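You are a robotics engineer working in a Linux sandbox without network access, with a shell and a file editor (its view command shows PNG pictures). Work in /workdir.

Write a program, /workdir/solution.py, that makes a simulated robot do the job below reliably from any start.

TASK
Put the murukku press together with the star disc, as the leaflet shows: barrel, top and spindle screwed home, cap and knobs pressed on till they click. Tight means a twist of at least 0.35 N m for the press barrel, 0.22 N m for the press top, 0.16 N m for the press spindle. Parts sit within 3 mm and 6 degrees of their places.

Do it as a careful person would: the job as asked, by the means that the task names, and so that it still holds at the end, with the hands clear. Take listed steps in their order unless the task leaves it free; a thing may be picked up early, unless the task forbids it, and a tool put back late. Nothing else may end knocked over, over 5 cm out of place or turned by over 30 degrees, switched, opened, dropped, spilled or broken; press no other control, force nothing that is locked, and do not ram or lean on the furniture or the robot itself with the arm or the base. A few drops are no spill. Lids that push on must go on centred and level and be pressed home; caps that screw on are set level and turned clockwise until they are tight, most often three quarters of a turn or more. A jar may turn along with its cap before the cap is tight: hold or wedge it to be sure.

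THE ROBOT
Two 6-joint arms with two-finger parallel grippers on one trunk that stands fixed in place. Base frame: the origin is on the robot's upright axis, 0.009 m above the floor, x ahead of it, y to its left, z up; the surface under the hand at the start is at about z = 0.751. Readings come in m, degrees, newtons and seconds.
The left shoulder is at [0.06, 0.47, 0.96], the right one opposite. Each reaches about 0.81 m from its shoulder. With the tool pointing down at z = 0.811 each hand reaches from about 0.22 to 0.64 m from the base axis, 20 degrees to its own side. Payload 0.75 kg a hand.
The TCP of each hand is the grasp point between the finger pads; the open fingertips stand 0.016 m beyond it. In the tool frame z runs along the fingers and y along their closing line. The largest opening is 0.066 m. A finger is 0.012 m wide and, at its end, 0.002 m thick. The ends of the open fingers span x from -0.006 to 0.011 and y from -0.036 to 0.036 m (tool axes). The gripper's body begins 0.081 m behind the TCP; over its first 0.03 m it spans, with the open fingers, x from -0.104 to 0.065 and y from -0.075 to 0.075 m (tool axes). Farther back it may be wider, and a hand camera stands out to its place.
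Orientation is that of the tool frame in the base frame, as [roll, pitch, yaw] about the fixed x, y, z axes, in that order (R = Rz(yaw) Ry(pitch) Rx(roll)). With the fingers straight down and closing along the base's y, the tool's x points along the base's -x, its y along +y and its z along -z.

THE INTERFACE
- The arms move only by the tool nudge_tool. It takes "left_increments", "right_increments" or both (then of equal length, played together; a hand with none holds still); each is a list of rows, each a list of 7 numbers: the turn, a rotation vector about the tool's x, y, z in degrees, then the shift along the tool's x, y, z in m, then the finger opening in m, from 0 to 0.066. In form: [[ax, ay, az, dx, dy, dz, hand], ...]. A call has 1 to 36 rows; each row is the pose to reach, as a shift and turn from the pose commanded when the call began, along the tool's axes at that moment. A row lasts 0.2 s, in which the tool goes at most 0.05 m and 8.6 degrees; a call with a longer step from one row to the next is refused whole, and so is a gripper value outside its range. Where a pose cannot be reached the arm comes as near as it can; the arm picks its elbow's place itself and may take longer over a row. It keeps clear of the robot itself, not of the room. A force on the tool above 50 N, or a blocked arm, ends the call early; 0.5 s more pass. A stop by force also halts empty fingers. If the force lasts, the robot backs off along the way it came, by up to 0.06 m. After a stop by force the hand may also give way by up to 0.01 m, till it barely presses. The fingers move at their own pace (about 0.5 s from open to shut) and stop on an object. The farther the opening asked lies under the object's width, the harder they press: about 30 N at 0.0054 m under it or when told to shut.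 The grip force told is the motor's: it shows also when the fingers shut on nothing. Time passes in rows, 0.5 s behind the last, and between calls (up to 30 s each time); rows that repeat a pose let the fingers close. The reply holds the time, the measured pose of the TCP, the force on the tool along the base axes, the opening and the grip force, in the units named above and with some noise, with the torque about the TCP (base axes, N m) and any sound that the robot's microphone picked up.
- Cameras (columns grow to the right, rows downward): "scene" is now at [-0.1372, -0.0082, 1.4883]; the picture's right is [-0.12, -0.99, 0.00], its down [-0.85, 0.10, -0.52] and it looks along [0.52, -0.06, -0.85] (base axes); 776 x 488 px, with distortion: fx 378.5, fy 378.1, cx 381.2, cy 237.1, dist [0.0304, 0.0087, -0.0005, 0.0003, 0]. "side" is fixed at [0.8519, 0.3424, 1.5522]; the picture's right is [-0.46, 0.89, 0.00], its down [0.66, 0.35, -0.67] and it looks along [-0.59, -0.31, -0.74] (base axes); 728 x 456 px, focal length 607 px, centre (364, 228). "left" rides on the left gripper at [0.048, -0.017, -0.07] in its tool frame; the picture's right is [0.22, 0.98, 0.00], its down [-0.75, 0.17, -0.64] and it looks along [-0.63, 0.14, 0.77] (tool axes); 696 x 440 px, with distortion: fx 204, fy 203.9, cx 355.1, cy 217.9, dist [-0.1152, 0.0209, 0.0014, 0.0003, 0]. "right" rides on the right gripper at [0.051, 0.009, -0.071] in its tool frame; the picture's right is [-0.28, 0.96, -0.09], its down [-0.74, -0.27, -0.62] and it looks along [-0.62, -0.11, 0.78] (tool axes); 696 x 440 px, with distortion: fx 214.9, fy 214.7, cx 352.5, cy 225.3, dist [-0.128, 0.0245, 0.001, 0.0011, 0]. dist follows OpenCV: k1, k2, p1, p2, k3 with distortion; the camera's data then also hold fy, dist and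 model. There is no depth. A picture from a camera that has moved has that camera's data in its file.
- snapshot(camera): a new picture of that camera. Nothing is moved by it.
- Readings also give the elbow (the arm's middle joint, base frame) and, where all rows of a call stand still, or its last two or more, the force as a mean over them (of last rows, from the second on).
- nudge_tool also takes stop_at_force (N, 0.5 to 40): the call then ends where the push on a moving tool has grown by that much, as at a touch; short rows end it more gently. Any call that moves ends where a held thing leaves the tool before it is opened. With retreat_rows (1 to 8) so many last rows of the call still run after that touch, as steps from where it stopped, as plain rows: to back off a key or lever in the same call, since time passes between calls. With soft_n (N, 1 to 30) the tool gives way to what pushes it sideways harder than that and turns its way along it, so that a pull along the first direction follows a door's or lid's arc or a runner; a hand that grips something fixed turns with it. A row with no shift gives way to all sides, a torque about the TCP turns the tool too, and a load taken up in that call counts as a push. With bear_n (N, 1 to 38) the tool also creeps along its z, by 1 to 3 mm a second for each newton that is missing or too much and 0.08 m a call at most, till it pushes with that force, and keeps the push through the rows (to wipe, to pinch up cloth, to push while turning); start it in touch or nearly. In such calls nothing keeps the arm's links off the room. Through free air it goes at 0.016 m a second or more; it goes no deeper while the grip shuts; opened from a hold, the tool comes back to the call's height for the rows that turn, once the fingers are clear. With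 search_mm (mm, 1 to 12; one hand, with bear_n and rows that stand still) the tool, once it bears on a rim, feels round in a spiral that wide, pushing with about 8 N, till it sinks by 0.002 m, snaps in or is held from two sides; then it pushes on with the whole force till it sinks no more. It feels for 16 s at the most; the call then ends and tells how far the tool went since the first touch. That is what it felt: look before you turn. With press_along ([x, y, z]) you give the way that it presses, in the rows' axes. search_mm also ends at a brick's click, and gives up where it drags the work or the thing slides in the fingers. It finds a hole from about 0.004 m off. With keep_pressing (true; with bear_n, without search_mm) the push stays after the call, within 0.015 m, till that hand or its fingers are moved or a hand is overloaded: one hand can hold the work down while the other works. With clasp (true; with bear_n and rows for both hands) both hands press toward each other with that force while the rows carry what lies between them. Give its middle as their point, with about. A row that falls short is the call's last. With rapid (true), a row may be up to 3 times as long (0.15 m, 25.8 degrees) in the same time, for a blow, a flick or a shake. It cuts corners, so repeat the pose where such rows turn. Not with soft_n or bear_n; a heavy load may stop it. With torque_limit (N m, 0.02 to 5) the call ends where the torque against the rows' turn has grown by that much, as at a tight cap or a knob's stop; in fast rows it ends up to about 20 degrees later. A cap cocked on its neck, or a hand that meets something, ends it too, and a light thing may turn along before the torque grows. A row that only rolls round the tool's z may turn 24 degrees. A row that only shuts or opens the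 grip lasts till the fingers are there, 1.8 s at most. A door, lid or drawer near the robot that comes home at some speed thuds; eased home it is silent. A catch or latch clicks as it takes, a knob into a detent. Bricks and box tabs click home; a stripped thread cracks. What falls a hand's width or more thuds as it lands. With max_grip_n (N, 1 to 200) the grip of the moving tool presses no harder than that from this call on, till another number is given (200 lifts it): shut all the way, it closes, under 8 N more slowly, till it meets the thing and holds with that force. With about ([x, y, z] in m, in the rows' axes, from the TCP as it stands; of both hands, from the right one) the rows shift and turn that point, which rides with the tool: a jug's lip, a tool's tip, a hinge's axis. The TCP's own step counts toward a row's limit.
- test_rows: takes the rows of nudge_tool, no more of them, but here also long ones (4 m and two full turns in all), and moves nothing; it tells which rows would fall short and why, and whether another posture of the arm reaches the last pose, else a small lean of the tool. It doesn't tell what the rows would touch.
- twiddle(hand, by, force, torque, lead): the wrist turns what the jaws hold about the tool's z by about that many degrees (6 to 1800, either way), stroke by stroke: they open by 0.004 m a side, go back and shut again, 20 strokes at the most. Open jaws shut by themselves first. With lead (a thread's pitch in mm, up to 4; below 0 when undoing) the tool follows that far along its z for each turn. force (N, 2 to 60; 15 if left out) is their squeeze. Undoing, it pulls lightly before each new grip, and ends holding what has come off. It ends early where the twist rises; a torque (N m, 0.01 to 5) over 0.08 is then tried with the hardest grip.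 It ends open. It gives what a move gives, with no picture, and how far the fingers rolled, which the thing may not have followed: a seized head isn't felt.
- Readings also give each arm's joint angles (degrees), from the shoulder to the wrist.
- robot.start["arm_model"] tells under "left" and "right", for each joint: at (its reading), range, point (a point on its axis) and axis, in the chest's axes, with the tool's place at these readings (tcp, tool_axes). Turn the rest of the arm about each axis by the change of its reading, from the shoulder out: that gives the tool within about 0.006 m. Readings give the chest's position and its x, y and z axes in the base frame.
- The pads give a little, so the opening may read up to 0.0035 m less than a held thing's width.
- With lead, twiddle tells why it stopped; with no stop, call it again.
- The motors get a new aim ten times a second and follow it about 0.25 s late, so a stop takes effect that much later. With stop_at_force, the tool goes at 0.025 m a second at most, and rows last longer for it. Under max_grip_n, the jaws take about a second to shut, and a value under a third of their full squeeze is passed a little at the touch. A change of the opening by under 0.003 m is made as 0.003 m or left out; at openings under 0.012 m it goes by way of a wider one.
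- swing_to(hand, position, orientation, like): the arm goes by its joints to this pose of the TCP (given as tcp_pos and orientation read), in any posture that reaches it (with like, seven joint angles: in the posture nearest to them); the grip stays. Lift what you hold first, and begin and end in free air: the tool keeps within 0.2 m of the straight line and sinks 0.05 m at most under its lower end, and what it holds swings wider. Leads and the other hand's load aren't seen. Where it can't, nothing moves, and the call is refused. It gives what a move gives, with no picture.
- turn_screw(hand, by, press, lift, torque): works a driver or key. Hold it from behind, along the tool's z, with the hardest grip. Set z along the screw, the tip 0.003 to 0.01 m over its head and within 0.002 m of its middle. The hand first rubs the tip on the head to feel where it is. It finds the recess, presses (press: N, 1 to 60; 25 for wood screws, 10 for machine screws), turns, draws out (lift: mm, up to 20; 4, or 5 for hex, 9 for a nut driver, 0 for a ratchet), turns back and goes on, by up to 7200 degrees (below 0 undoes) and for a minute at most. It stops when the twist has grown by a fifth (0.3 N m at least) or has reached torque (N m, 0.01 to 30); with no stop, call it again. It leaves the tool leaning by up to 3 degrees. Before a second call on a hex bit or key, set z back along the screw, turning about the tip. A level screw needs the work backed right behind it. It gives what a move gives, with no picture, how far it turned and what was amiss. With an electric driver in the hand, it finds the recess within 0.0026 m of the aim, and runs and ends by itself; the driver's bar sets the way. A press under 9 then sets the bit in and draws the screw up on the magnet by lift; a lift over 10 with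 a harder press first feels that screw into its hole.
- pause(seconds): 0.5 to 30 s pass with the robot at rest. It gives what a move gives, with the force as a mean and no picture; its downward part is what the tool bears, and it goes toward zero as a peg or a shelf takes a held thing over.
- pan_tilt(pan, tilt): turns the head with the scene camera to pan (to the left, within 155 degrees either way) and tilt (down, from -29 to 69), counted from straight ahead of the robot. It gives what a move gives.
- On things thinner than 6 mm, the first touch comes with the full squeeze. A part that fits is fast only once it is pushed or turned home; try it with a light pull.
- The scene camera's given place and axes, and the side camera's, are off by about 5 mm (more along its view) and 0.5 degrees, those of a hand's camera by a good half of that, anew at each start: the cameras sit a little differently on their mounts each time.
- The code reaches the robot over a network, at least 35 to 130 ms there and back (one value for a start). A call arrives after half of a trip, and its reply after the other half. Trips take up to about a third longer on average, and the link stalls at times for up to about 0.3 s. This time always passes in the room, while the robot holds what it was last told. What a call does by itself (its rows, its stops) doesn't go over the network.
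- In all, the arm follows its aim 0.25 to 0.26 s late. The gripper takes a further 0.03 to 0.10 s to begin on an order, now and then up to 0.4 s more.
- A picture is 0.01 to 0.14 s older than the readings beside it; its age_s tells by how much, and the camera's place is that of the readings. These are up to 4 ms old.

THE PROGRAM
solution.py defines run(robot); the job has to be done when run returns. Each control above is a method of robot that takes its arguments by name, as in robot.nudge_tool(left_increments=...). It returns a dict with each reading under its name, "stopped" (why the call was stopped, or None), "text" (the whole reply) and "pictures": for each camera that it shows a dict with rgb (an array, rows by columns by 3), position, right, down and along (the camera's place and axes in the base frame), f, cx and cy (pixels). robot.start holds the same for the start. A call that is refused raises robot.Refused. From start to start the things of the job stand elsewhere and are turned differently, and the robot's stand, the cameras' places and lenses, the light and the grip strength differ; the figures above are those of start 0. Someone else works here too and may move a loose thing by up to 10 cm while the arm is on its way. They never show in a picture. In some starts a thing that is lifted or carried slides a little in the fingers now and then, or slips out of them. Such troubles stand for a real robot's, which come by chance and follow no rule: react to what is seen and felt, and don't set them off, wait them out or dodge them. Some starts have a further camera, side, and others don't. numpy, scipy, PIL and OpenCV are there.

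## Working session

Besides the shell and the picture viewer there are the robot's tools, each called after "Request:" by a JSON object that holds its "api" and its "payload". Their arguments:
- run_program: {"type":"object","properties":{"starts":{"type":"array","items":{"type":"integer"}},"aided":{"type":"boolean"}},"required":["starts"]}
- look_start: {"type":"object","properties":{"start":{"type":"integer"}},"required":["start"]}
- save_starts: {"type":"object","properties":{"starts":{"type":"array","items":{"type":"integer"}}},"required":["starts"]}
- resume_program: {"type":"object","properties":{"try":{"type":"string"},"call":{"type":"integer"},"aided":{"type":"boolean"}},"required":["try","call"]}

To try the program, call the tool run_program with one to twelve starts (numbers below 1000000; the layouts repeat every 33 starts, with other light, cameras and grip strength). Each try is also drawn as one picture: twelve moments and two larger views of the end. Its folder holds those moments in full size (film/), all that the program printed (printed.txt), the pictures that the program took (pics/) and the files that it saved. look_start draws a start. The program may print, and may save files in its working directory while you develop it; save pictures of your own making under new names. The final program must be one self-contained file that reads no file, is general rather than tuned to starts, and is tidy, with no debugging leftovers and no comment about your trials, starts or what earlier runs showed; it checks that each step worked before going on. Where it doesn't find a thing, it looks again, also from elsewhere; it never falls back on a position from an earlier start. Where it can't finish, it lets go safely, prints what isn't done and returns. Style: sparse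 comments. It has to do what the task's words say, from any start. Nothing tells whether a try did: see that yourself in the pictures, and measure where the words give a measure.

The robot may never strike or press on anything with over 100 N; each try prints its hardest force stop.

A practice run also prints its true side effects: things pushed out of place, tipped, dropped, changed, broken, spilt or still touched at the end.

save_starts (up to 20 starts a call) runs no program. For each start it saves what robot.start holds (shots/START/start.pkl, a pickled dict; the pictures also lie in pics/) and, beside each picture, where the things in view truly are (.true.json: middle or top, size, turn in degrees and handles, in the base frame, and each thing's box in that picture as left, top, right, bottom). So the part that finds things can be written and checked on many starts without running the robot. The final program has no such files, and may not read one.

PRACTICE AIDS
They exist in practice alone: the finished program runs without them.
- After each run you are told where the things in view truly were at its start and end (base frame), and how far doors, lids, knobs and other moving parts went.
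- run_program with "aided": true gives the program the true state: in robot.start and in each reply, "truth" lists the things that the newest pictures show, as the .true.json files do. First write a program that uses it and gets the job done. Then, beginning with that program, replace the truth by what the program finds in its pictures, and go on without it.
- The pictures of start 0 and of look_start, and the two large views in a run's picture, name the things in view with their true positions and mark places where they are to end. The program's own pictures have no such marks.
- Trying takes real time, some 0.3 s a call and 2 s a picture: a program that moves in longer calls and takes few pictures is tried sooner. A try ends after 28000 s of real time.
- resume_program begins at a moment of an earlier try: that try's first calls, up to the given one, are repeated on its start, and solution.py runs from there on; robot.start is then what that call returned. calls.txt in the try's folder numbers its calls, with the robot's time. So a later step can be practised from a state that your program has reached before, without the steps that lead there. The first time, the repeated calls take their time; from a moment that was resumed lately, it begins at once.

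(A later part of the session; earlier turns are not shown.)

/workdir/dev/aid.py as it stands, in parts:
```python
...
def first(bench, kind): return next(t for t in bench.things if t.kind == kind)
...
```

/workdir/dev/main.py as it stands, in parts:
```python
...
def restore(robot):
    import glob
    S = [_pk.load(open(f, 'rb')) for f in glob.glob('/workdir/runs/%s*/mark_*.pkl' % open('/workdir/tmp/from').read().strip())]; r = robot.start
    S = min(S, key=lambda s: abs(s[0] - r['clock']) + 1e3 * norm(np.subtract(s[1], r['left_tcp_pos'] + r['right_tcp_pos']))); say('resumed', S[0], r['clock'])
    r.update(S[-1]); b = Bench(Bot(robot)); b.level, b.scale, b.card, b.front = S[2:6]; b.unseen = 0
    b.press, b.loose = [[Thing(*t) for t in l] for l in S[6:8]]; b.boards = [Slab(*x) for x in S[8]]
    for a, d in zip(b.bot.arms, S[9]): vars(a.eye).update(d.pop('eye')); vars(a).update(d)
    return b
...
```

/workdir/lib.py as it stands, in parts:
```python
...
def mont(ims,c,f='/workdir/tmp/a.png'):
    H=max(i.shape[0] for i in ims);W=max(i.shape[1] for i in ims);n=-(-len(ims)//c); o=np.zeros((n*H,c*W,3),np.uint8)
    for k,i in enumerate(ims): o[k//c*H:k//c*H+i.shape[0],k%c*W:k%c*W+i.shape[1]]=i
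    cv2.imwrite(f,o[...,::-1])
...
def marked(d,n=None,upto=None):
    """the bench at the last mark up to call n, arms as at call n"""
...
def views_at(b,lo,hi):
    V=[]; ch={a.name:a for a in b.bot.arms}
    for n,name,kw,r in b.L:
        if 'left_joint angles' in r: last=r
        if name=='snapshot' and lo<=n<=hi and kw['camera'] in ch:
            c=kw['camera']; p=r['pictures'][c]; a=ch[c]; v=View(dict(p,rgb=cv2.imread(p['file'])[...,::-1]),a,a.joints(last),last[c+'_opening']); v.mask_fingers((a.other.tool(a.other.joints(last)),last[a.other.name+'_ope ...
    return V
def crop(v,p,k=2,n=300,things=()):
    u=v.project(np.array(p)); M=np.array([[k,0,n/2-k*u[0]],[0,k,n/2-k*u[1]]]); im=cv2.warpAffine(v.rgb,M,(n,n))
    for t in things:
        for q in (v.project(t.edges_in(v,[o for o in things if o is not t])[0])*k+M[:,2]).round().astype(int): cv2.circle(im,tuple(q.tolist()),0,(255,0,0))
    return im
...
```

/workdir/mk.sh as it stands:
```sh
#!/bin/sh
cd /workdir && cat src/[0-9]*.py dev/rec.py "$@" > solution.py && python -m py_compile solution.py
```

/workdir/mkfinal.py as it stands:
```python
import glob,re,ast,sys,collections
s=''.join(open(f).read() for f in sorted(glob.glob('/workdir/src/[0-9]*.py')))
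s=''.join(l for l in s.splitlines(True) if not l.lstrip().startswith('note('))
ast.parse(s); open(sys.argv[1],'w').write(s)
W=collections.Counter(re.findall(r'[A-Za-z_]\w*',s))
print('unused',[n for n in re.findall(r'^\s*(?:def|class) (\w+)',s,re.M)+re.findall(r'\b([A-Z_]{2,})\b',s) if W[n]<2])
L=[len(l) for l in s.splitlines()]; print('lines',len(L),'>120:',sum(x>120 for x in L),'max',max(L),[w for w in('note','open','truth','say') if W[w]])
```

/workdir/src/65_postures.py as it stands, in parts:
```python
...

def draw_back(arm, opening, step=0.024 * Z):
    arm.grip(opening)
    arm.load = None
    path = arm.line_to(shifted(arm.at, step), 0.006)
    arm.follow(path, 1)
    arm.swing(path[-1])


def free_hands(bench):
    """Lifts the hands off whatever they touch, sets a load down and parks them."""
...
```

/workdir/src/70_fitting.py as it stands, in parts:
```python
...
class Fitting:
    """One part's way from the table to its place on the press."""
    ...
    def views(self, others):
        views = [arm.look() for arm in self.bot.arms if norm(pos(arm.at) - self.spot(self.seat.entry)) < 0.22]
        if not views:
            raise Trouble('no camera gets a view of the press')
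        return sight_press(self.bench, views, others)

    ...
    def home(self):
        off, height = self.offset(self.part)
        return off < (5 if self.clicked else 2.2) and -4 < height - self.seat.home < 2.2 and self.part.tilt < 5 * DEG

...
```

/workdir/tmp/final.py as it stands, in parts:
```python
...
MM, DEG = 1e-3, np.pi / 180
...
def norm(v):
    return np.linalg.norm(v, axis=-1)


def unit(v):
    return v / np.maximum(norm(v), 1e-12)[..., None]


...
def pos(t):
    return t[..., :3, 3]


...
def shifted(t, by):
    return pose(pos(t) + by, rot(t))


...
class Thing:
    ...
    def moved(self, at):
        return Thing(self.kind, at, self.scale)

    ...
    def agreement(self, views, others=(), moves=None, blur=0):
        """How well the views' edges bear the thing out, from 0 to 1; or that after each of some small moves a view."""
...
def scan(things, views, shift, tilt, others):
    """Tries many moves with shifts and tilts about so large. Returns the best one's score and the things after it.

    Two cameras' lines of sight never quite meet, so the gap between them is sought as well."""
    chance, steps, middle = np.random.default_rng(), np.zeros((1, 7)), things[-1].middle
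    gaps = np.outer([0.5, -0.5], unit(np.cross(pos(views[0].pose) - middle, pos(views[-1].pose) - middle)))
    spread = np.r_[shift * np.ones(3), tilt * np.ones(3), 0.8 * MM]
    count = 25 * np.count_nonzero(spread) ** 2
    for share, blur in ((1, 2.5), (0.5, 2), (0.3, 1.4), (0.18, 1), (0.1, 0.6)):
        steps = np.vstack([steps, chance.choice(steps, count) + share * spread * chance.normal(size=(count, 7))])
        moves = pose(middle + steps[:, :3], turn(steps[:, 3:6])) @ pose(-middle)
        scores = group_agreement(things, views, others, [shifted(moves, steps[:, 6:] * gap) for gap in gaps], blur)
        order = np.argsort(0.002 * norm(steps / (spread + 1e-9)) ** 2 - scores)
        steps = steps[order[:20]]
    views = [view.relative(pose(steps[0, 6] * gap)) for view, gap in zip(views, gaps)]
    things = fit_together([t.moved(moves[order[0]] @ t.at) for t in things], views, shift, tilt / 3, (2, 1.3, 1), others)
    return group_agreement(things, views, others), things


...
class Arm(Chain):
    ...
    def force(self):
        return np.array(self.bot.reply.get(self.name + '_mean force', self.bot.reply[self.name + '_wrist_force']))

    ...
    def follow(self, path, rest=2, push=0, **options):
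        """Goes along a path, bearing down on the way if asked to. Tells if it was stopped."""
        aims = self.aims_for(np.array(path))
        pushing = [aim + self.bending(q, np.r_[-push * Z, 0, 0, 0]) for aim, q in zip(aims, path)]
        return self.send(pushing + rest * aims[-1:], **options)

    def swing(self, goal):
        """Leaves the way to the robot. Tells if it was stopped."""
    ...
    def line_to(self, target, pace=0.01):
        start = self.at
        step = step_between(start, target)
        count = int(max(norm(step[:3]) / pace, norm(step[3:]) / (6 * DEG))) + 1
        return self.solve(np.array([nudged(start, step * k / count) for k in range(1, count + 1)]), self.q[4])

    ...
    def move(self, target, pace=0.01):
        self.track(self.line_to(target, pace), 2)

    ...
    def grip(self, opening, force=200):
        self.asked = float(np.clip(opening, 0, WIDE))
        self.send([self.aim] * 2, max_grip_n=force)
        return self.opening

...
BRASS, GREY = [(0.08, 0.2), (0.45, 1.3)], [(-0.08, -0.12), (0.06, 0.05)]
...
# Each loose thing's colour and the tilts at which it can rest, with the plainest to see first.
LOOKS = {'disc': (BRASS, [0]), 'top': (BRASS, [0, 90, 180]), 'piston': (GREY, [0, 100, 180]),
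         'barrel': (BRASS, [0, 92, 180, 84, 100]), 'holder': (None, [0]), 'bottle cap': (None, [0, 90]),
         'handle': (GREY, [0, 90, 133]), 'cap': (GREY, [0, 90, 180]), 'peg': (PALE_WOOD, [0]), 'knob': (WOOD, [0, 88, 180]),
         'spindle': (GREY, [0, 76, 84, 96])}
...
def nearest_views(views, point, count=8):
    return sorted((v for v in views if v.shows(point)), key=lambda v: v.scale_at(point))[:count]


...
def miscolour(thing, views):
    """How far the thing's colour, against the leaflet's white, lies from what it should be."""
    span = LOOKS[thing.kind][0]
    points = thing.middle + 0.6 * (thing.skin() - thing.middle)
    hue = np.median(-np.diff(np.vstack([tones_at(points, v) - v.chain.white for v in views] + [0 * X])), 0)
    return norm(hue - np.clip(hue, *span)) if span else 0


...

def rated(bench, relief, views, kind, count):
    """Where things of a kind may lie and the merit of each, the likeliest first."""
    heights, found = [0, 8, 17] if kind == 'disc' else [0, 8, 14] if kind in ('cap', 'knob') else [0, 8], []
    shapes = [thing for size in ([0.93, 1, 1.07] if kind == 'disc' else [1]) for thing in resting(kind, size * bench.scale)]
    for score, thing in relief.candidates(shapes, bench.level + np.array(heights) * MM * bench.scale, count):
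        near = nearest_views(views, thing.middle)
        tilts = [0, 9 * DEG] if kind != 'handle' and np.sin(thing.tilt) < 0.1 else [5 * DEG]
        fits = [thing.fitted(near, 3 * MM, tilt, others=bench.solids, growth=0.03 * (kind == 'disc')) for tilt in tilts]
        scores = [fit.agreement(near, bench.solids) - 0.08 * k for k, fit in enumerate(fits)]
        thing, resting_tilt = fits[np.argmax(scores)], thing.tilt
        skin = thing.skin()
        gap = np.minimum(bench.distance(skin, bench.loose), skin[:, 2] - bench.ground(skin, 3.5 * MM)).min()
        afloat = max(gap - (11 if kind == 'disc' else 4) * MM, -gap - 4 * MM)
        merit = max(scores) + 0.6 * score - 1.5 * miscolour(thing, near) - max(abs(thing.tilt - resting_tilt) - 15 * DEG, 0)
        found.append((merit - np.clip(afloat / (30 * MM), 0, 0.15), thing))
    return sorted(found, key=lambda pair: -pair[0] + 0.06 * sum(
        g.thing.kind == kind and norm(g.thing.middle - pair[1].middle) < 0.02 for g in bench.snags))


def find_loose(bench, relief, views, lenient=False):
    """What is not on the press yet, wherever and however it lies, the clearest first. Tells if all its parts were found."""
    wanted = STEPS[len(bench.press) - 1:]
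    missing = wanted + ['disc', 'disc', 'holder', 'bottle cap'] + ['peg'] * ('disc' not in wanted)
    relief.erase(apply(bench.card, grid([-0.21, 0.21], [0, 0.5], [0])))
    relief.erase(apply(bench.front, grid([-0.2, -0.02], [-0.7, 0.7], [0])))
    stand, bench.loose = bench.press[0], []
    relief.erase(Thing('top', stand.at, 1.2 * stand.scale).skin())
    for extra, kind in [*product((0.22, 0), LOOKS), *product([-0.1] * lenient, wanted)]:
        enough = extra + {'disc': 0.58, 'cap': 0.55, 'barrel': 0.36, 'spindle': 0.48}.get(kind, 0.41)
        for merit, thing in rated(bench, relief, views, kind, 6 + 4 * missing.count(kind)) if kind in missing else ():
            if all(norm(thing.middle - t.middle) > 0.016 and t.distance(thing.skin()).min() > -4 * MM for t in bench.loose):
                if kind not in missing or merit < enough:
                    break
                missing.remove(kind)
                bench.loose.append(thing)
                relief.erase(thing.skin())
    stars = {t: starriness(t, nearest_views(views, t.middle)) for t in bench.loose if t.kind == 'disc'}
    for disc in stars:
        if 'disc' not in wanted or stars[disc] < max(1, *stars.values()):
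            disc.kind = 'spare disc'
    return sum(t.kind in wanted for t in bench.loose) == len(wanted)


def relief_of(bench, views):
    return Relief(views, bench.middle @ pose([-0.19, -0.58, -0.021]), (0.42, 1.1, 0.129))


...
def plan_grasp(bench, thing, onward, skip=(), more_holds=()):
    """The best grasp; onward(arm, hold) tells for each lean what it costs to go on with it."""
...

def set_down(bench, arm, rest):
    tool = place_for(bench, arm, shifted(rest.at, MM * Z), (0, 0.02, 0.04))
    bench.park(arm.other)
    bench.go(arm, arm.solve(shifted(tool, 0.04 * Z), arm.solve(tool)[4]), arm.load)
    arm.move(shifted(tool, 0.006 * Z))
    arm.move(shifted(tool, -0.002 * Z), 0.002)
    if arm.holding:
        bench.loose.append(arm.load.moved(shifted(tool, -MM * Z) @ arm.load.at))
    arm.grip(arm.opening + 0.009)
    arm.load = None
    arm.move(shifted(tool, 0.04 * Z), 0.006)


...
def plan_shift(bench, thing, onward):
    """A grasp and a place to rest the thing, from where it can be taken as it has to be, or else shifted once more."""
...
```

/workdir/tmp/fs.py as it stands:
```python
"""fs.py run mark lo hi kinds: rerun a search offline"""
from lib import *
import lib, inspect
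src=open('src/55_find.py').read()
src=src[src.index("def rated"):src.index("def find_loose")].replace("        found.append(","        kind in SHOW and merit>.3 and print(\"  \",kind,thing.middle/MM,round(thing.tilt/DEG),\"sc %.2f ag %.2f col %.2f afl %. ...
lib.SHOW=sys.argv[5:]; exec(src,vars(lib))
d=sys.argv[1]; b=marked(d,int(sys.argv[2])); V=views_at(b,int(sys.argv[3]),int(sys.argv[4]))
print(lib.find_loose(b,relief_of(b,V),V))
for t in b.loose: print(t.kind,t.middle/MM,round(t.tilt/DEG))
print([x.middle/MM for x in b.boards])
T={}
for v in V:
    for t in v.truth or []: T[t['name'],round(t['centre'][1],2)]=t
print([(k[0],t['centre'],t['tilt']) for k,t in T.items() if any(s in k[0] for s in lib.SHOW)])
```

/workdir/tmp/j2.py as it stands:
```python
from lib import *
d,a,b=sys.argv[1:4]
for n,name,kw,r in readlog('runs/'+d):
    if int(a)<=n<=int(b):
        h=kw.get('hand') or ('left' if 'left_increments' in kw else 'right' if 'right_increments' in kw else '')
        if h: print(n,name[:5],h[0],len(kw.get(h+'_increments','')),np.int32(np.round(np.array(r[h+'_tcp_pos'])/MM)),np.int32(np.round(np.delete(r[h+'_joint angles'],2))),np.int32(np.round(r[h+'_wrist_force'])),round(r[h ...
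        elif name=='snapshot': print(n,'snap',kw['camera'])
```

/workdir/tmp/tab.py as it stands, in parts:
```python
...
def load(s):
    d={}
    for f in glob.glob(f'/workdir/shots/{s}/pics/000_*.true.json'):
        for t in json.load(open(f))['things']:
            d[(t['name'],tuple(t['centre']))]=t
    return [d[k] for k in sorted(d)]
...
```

View /workdir/tmp/a.png

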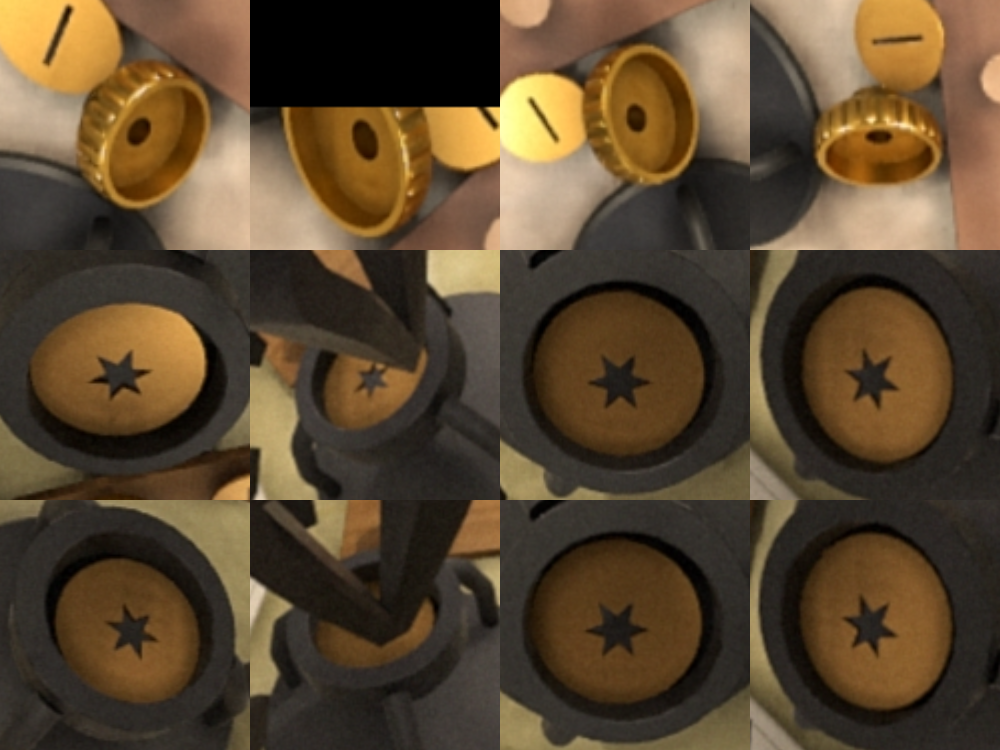

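```bash
cd /workdir && cat > tmp/e48.py <<'E'
from tmp.ed import *
sub('55', "'top': (BRASS, [0, 90, 180])", "'top': (BRASS, [0, 133, 90, 180])")
sub('70', "        return off < (5 if self.clicked else 2.2) and -4 <", "        leeway = 4.5 if self.clicked or self.kind == 'disc' else 2.2\n        return off < leeway and -4 <")
E
PYTHONPATH=. python tmp/e48.py; cat > tmp/dd.py <<'E'
import pickle,glob,numpy as np
o=[]
for d in sorted(glob.glob('runs/0[34]*')):
    try: f=open(d+'/log.pkl','rb')
    except OSError: continue
    last=None
    while True:
        try: n,name,kw,r=pickle.load(f)
        except Exception: break
        T={t['name']:t for t in r.get('truth') or []}
        if n==0 and not T: break
        if 'star disc' in T and 'press stand' in T: last=np.linalg.norm(np.subtract(T['star disc']['centre'],T['press stand']['centre'])[:2])
    if last is not None and last<.01: o.append(round(last*1e3,1))
print(sorted(map(float,o)))
E
python tmp/dd.py; ./py tmp/fs.py 047_start181 533 430 533 top | grep "top\|True\|False"; ./show 047_start180 'watch\|down\|   press\|settled\|twist\|stroke\|push' | sed -n '/==== handle/,$p' | grep -v "^disc\|^holder\|^bottle\|^cap\|^peg\|^knob\|^spindle\|^stars" | cut -c1-100 | head -26; ./py tmp/j2.py 047_start180 1150 1187 | cut -c1-100
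```

```text
[0.0, 0.0, 0.0, 0.0, 0.0, 0.0, 0.0, 0.0, 0.0, 0.0, 0.0, 0.0, 0.0, 0.0, 0.0, 0.0, 1.0, 1.0, 1.0, 1.0, 1.0, 1.0, 1.0, 1.0, 1.0, 1.0, 1.0, 1.0, 1.0, 1.0, 1.0, 1.0, 1.0, 1.0, 1.0, 1.0, 1.0, 1.0, 1.0, 1.0, 1.0, 1.0, 1.0, 1.4, 1.4, 1.4, 1.4, 1.4, 1.4, 1.4, 1.4, 1.4, 1.4, 1.4, 1.4, 1.4, 2.0, 2.0, 2.0, 2.0, 2.2, 2.2, 2.2, 2.2, 2.8, 3.2, 5.0]
   top [497.67  45.84 783.5 ] 136 sc 0.37 ag 0.63 col 0.00 afl 3.0 => 0.85
   top [511.89  48.08 782.92] 132 sc 0.25 ag 0.25 col 0.00 afl 5.0 => 0.40
   top [501.36  42.29 780.07] 133 sc 0.22 ag 0.21 col 0.00 afl 7.5 => 0.34
   top [499.87  48.19 779.61] 180 sc 0.22 ag 0.19 col 0.00 afl 3.8 => 0.32
   top [427.24 248.96 777.36] 0 sc 0.18 ag 0.22 col 0.00 afl 6.0 => 0.32
True
top [497.67  45.84 783.5 ] 136
==== handle
 grasp 0.789 right (7.5 21.8 3) 20 False
 likeliest 1 0.42 0.446 0.446 [ 0.4 -0.2 0.1]
 likeliest 0 0.441 0.441 0.445 [-0. 0.2 -0.1]
 at [-0.3 -0.1 -0. ] 3.4
 grip 0.333
STOPPED 723 stopped in row 5 (right hand): the held thing left the tool; the comma
TROUBLE 723 it slipped out of the fingers
handle 0.338
FOUND False 831
handle 0.364
FOUND True 931
 grasp 8.14 right (8.5 21.8 2) 50 False
 likeliest 1 0.134 0.201 0.201 [1.5 2.2 0.1]
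handle 0.277
FOUND False 1042
handle 0.328
FOUND True 1142
 grasp 6.26 right (4.3 9.5 4) 105 True
 likeliest 1 0.146 0.252 0.252 [ 3.2 -2.9 -0.1]
 grasp 6.45 right (4.3 9.5 4) 105 True
 likeliest 1 0.218 0.269 0.269 [ 0.7 -1.1 -0. ]
 likeliest 1 0.245 0.267 0.267 [ 0.2 -0.6 -0.1]
 at [ 0.2 -0.1 -0.4] 3.2
 grip -1.21
TROUBLE 1167 stopped in row 18 (right hand): the force on the tool passed its limit at 50 N (the rea
1150 nudge r 22 [ 301 -500 1080] [ -7 -22 108   0  94  -7] [ 7 -1  3] 23  
1151 swing r 0 [ 300 -500 1081] [ -7 -22 108   0  94  -7] [ 7 -2  3] 23  
1152 nudge r 2 [ 300 -500 1081] [ -7 -22 108   0  94  -7] [0 0 0] 33  
1153 nudge r 22 [ 350 -498  836] [ -12   33  101    9   92 -133] [-8  2  2] 33  
1154 swing r 0 [ 351 -497  837] [ -12   32  101    9   92 -133] [-1  1 -5] 33  
1156 snap right
1157 nudge r 5 [ 352 -498  814] [ -11   36  100    8   90 -130] [-6  0  3] 23  
1158 snap right
1159 nudge r 4 [ 353 -499  797] [ -10   40   98    7   89 -129] [-7  1  3] 23  
1160 nudge r 2 [ 354 -498  792] [ -10   40   98    7   89 -129] [-8  1  3] 23  
1161 nudge r 2 [ 354 -498  791] [ -10   40   98    7   89 -129] [-2  0  3] 7  
1162 nudge r 9 [ 354 -497  838] [ -10   34   98    7   95 -128] [ 7 -2 -5] 7  
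1163 nudge r 29 [ 438 -427  918] [-13  27  94  39  93  47] [-2  0 -6] 7  
1164 nudge r 5 [ 440 -426  870] [-13  33  95  40  88  42] [ 2 -4 22] 7  
1165 swing r 0 [ 440 -426  870] [-13  33  95  40  88  42] [ 1 -3 20] 7  
1166 nudge r 7 [ 446 -424  852] [-13  35  95  41  85  39] [-9 -2 35] 7  
1167 nudge r 22 [ 448 -424  851] [-13  35  95  42  85  39] [0 1 2] 7  stopped in row 18 (right hand)
1168 nudge l 2 [ 300  500 1080] [ -7 -22 108   0  94  -7] [ 0 -1  0] 66  
1169 nudge l 2 [ 300  500 1080] [ -7 -22 108   0  94  -7] [ 0 -1 -1] 66  
1170 swing l 0 [ 300  500 1080] [ -7 -22 108   0  94  -7] [7 0 5] 66  
1171 nudge r 8 [ 446 -424  879] [-13  32  95  41  88  41] [-2  2 -6] 7  
1172 swing r 0 [ 446 -424  881] [-13  31  95  41  88  41] [ 1  0 -6] 7  
1173 nudge r 17 [ 431 -411  919] [ 14  33  77  -9 107  -3] [-13  -3  -2] 7  
1174 nudge r 5 [ 432 -410  862] [14 38 81 -9 99 -2] [3 1 4] 7  
1175 swing r 0 [ 432 -409  862] [14 38 81 -9 99 -2] [12  3 -4] 7  
1176 nudge r 6 [ 434 -410  855] [14 38 81 -9 97 -2] [-2  2 46] 7  
1177 nudge r 21 [ 434 -409  856] [14 38 81 -9 97 -1] [-4 -1  1] 7  stopped in row 12 (right hand): t
1178 nudge l 2 [ 300  500 1080] [ -7 -22 108   0  94  -7] [-1  0  0] 66  
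1179 nudge l 2 [ 299  500 1080] [ -7 -22 108   0  94  -7] [-2 -1  0] 66  
1180 swing l 0 [ 299  500 1080] [ -7 -22 108   0  94  -7] [5 0 3] 66  
1181 nudge r 8 [ 432 -409  886] [ 14  35  80  -9 101  -2] [-3 -1 -6] 7  
1182 swing r 0 [ 432 -409  886] [ 14  35  80  -9 101  -2] [-3 -1 -6] 7  
1183 nudge r 4 [ 433 -410  862] [14 38 80 -9 99 -2] [4 1 2] 7  
1184 swing r 0 [ 432 -410  862] [14 38 81 -9 99 -2] [10  2 -4] 7  
1185 nudge r 6 [ 434 -410  856] [14 38 81 -9 97 -2] [ 2  2 48] 7  
1186 nudge r 21 [ 433 -409  856] [14 38 81 -9 97 -1] [-5 -1  1] 7  stopped in row 13 (right hand): t
1187 nudge l 2 [ 299  500 1080] [ -7 -22 108   0  94  -7] [1 0 0] 66  
```

```bash
cd /workdir && sed -i 's/o.append(round(last\*1e3,1))/last>.0021 and print(d,round(last*1e3,1),n)/' tmp/dd.py && python tmp/dd.py | tr '\n' ';'; ./py tmp/fs.py 047_start180 831 724 831 handle | grep "handle\|True\|False\|array"; cat > tmp/h180.py <<'E'
from lib import *
b=marked('047_start180',1160); V=views_at(b,724,1142); p=np.array([0.37,-0.48,0.78])
ims=[crop(v,p,1.6,300) for v in nearest_views(V,p,4)]
ims+=[crop(v,p,.8,300) for v in views_at(b,1155,1159)]
mont(ims,3)
E
./py tmp/h180.py
```

```text
runs/030_start6 2.2 54;runs/032_start6 2.2 601;runs/033_start6 3.2 196;runs/039_start49 2.2 1130;runs/040_start46 5.0 561;runs/041_start70 2.8 1827;runs/042_start51 2.2 966;[];   handle [ 333.63 -470.89  770.06] 131 sc 0.23 ag 0.19 col 0.00 afl -3.9 => 0.33
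   handle [ 326.33 -475.44  777.55] 6 sc 0.20 ag 0.22 col 0.00 afl -3.4 => 0.34
   handle [ 333.63 -470.89  770.06] 131 sc 0.23 ag 0.19 col 0.00 afl -3.9 => 0.33
   handle [ 326.33 -475.44  777.55] 6 sc 0.20 ag 0.22 col 0.00 afl -3.4 => 0.34
False
[array([429.19,  49.49, 764.54]), array([ 429.17, -382.55,  764.54])]
```

View /workdir/tmp/a.png

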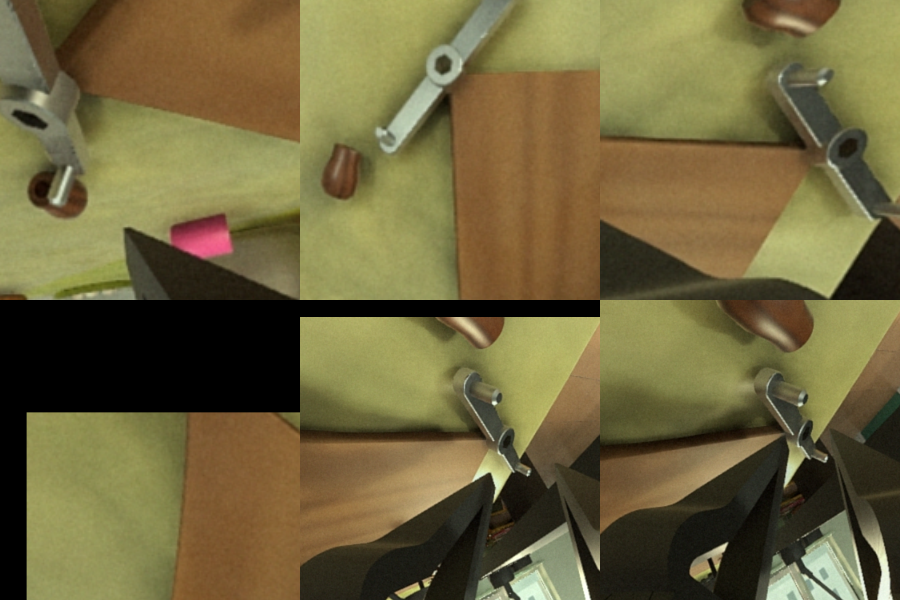

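```bash
cd /workdir && cat > tmp/e48b.py <<'E'
from tmp.ed import *
sub('25', "    gaps = np.outer([0.5, -0.5], unit(np.cross(pos(views[0].pose) - middle, pos(views[-1].pose) - middle)))\n",
 "    across = unit(np.cross(pos(views[0].pose) - middle, pos(views[-1].pose) - middle))\n    gaps = np.outer(np.linspace(0.5, -0.5, len(views)), across)\n")
sub('55', '''def rated(bench, relief, views, kind, count):
    """Where things of a kind may lie and the merit of each, the likeliest first."""''', '''def rated(bench, relief, views, kind, count, leaning):
    """Where things of a kind may lie, or lean on something, and the merit of each, the likeliest first."""''')
sub('55', """        scores = [fit.agreement(near, bench.solids) - 0.08 * k for k, fit in enumerate(fits)]
""", """        for start in (thing, None, thing, None) * leaning:
            fits += scan([start or fits[-1]], near[:6], 3 * MM, 11 * DEG, bench.solids)[1]
        scores = [fit.agreement(near, bench.solids) - 0.08 * (k > 0) for k, fit in enumerate(fits)]
""")
sub('55', """        merit = max(scores) + 0.6 * score - 1.5 * miscolour(thing, near) - max(abs(thing.tilt - resting_tilt) - 15 * DEG, 0)
""", """        unsteady = max(abs(thing.tilt - resting_tilt) - (45 if leaning else 15) * DEG, 0)
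        merit = max(scores) + 0.6 * score - 1.5 * miscolour(thing, near) - unsteady
""")
sub('55', """    for extra, kind in [*product((0.22, 0), LOOKS), *product([-0.1] * lenient, wanted)]:
""", """    for extra, leaning, kind in [*product((0.22, 0), [False], LOOKS), *product([-0.1 * lenient], [True], wanted)]:
        if kind not in missing:
            continue
""")
sub('55', "6 + 4 * missing.count(kind)) if kind in missing else ():", "6 + 4 * missing.count(kind), leaning):")
sub('60', """    arm.move(shifted(tool, 0.006 * Z))
    arm.move(shifted(tool, -0.002 * Z), 0.002)
    if arm.holding:
        bench.loose.append(arm.load.moved(shifted(tool, -MM * Z) @ arm.load.at))
    arm.grip(arm.opening + 0.009)
    arm.load = None
    arm.move(shifted(tool, 0.04 * Z), 0.006)
""", """    for rise in np.linspace(33, -2, 6) * MM:
        if arm.force[2] < 14:
            arm.move(shifted(tool, rise * Z), 0.002)
    if arm.holding and norm(pos(arm.at) - pos(tool)) < 9 * MM:
        bench.loose.append(arm.load.moved(shifted(tool, -MM * Z) @ arm.load.at))
    draw_back(arm, arm.opening + 0.009, 0.04 * Z)
""")
t='''def draw_back(arm, opening, step=0.024 * Z):
    arm.grip(opening)
    arm.load = None
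    path = arm.line_to(shifted(arm.at, step), 0.006)
    arm.follow(path, 1)
    arm.swing(path[-1])


'''
sub('65', t, ''); sub('60', 'def set_down(', t+'def set_down(')
E
PYTHONPATH=. python tmp/e48b.py; for r in "724 831" "833 931" "940 1042" "1043 1142"; do ./py tmp/fs.py 047_start180 831 $r handle | grep "^handle\|=> 0.[4-9]\|True\|False"| tr '\n' ';'; echo; done; tail -3 runs/040_start46/out.txt | cut -c1-150
```

```text
   handle [ 332.37 -470.27  763.39] 146 sc 0.23 ag 0.34 col 0.00 afl 4.3 => 0.40;   handle [ 326.54 -474.95  775.63] 29 sc 0.20 ag 0.47 col 0.00 afl -3.9 => 0.50;True;handle [ 326.54 -474.95  775.63] 29;
   handle [ 326.22 -475.19  774.73] 31 sc 0.20 ag 0.43 col 0.00 afl -3.1 => 0.47;True;handle [ 326.22 -475.19  774.73] 31;
   handle [ 326.74 -474.7   776.19] 30 sc 0.18 ag 0.46 col 0.00 afl -3.4 => 0.49;True;handle [ 326.74 -474.7   776.19] 30;
   handle [ 332.   -469.52  763.38] 146 sc 0.22 ag 0.35 col 0.00 afl 5.0 => 0.41;   handle [ 326.64 -475.05  775.72] 30 sc 0.22 ag 0.44 col 0.00 afl -3.8 => 0.49;True;handle [ 326.64 -475.05  775.72] 30;
  INSPECT 561 1.77 12.2 0 0.489 T [ 0  5 33] y103 t21 S [ 448 -121] y-107
TROUBLE 561 it does not sit in its place T [ 0  5 33] y103 t21 S [ 448 -121] y-107
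    say('====', kind); Fitting(bench, kind).carry_out(); mark(bench, kind)   File "solution.py", line 2165, in carry_out     raise Trouble(f'the {self
```

```bash
cd /workdir && cat > tmp/ln.py <<'E'
from lib import *
import lib
r0=lib.rated
def r(*a):
    t=time.process_time(); o=r0(*a)
    if a[-1]: print('  lean',a[3],[(round(float(m),2),np.int32(t.middle/MM).tolist(),round(t.tilt/DEG)) for m,t in o[:2]],round(time.process_time()-t),'s')
    return o
lib.rated=r
for d,lo,hi in (('047_start177',122,224),('047_start177',515,618)):
    b=marked(d,max(hi,330)); V=views_at(b,lo,hi); R=relief_of(b,V); print(d,lib.find_loose(b,R,V))
for k in ('disc','top','piston','barrel','spindle','handle','cap','knob'): r(b,R,V,k,10,True)
for d,lo,hi,k in (('047_start180',724,831,'handle'),('047_start181',430,533,'top')):
    b=marked(d,hi); V=views_at(b,lo,hi); lib.find_loose(b,relief_of(b,V),V); F=Fitting(b,k); t=[t for t in b.loose if t.kind==k][0]
    g=plan_grasp(b,t,F.onward); s=plan_shift(b,t,F.onward); print(k,g.cost,g.hold,'shift',s[0],s[1] and s[1].hold,s[2] and s[2].tilt/DEG)
E
./py tmp/ln.py
```

```text
  lean knob [(0.31, [497, -282, 788], 82), (0.24, [505, -283, 779], 86)] 13 s
  lean knob [(0.31, [497, -282, 788], 82), (0.24, [505, -283, 779], 86)] 15 s
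047_start177 False
  lean knob [(0.4, [505, -279, 786], 86), (0.24, [494, 197, 776], 96)] 12 s
  lean knob [(0.4, [505, -279, 786], 86), (0.24, [494, 197, 776], 96)] 13 s
047_start177 False
  lean disc [(0.99, [366, 173, 787], 0), (0.8, [372, 184, 778], 0)] 12 s
  lean top [(0.36, [358, 325, 781], 180), (0.34, [445, 169, 782], 168)] 38 s
  lean piston [(0.1, [434, 114, 812], 180), (0.08, [597, -443, 812], 180)] 23 s
  lean barrel [(0.15, [366, 172, 799], 84), (0.11, [340, 326, 796], 97)] 48 s
  lean spindle [(0.3, [293, 125, 781], 74), (0.28, [291, 147, 781], 75)] 36 s
  lean handle [(0.26, [576, -103, 778], 67), (0.06, [264, 332, 774], 69)] 43 s
  lean cap [(0.41, [343, 132, 775], 75), (0.38, [407, 101, 786], 98)] 9 s
  lean knob [(0.45, [502, -279, 785], 89), (0.4, [505, -279, 786], 86)] 11 s
  lean handle [(0.5, [326, -474, 775], 29), (0.29, [329, -472, 778], 91)] 43 s
handle 4.447927709064374 Hold(height=8.5, width=21.8, bite=2, penalty=1, x=0, roll=0) shift 4.061986126059193 Hold(height=18, width=6.8, bite=3, penalty=3, x=53.1, roll=0) 0.0
top 5.155237889726818 Hold(height=8, width=57.6, bite=5, penalty=2, x=0, roll=0) shift 7.260241220950681 Hold(height=8, width=57.6, bite=5, penalty=2, x=0, roll=0) 133.0
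```

```bash
cd /workdir && ./py tmp/fs.py 047_start177 618 515 618 knob | grep "knob" | sort -u | head -5; cat > tmp/k177.py <<'E'
from lib import *
b=marked('047_start177',618); V=views_at(b,515,618); p=np.array([0.508,-0.28,0.788])
mont([crop(v,p,2.5,200) for v in nearest_views(V,p,4)],4)
E
./py tmp/k177.py
```

```text
   knob [ 496.91 -282.62  776.12] 87 sc 0.23 ag 0.22 col 0.00 afl 7.7 => 0.37
   knob [ 505.09 -279.95  786.78] 86 sc 0.25 ag 0.25 col 0.00 afl -3.1 => 0.40
   knob [ 508.56 -269.88  778.05] 87 sc 0.27 ag 0.20 col 0.00 afl 5.7 => 0.36
   knob [ 593.09 -222.19  789.09] 85 sc 0.26 ag 0.25 col 0.00 afl 4.5 => 0.41
   knob [ 598.39 -220.32  777.52] 83 sc 0.38 ag 0.60 col 0.00 afl -2.1 => 0.83
```

View /workdir/tmp/a.png

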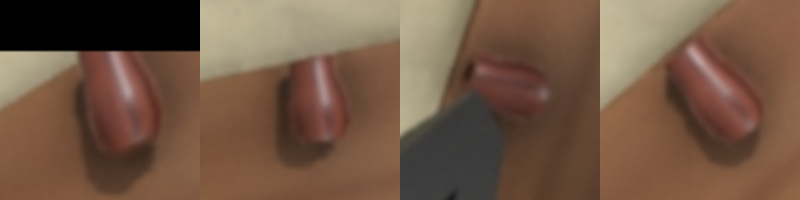

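```bash
cd /workdir && ./mk.sh dev/main.py && rm -rf tmp/src048 && cp -r src tmp/src048 && python mkfinal.py tmp/final.py && cat > tmp/ok.py <<'E'
"""ok.py NNN: what the tries printed"""
import glob,sys
for d in sorted(glob.glob('/workdir/runs/%s*'%sys.argv[1])): print(d.split('_')[-1], open(d+'/printed.txt').read().strip().replace('\n',' | ')[-150:])
E
ls runs/047_start166
```

```text
unused ['SIFT', 'RANSAC']
lines 2271 >120: 39 max 132 ['open']
calls.txt
film
film.png
log.pkl
mark_123.pkl
mark_161.pkl
mark_314.pkl
mark_365.pkl
mark_499.pkl
mark_616.pkl
mark_745.pkl
mark_807.pkl
mark_877.pkl
mark_952.pkl
out.txt
pics
printed.txt
solution.py
```

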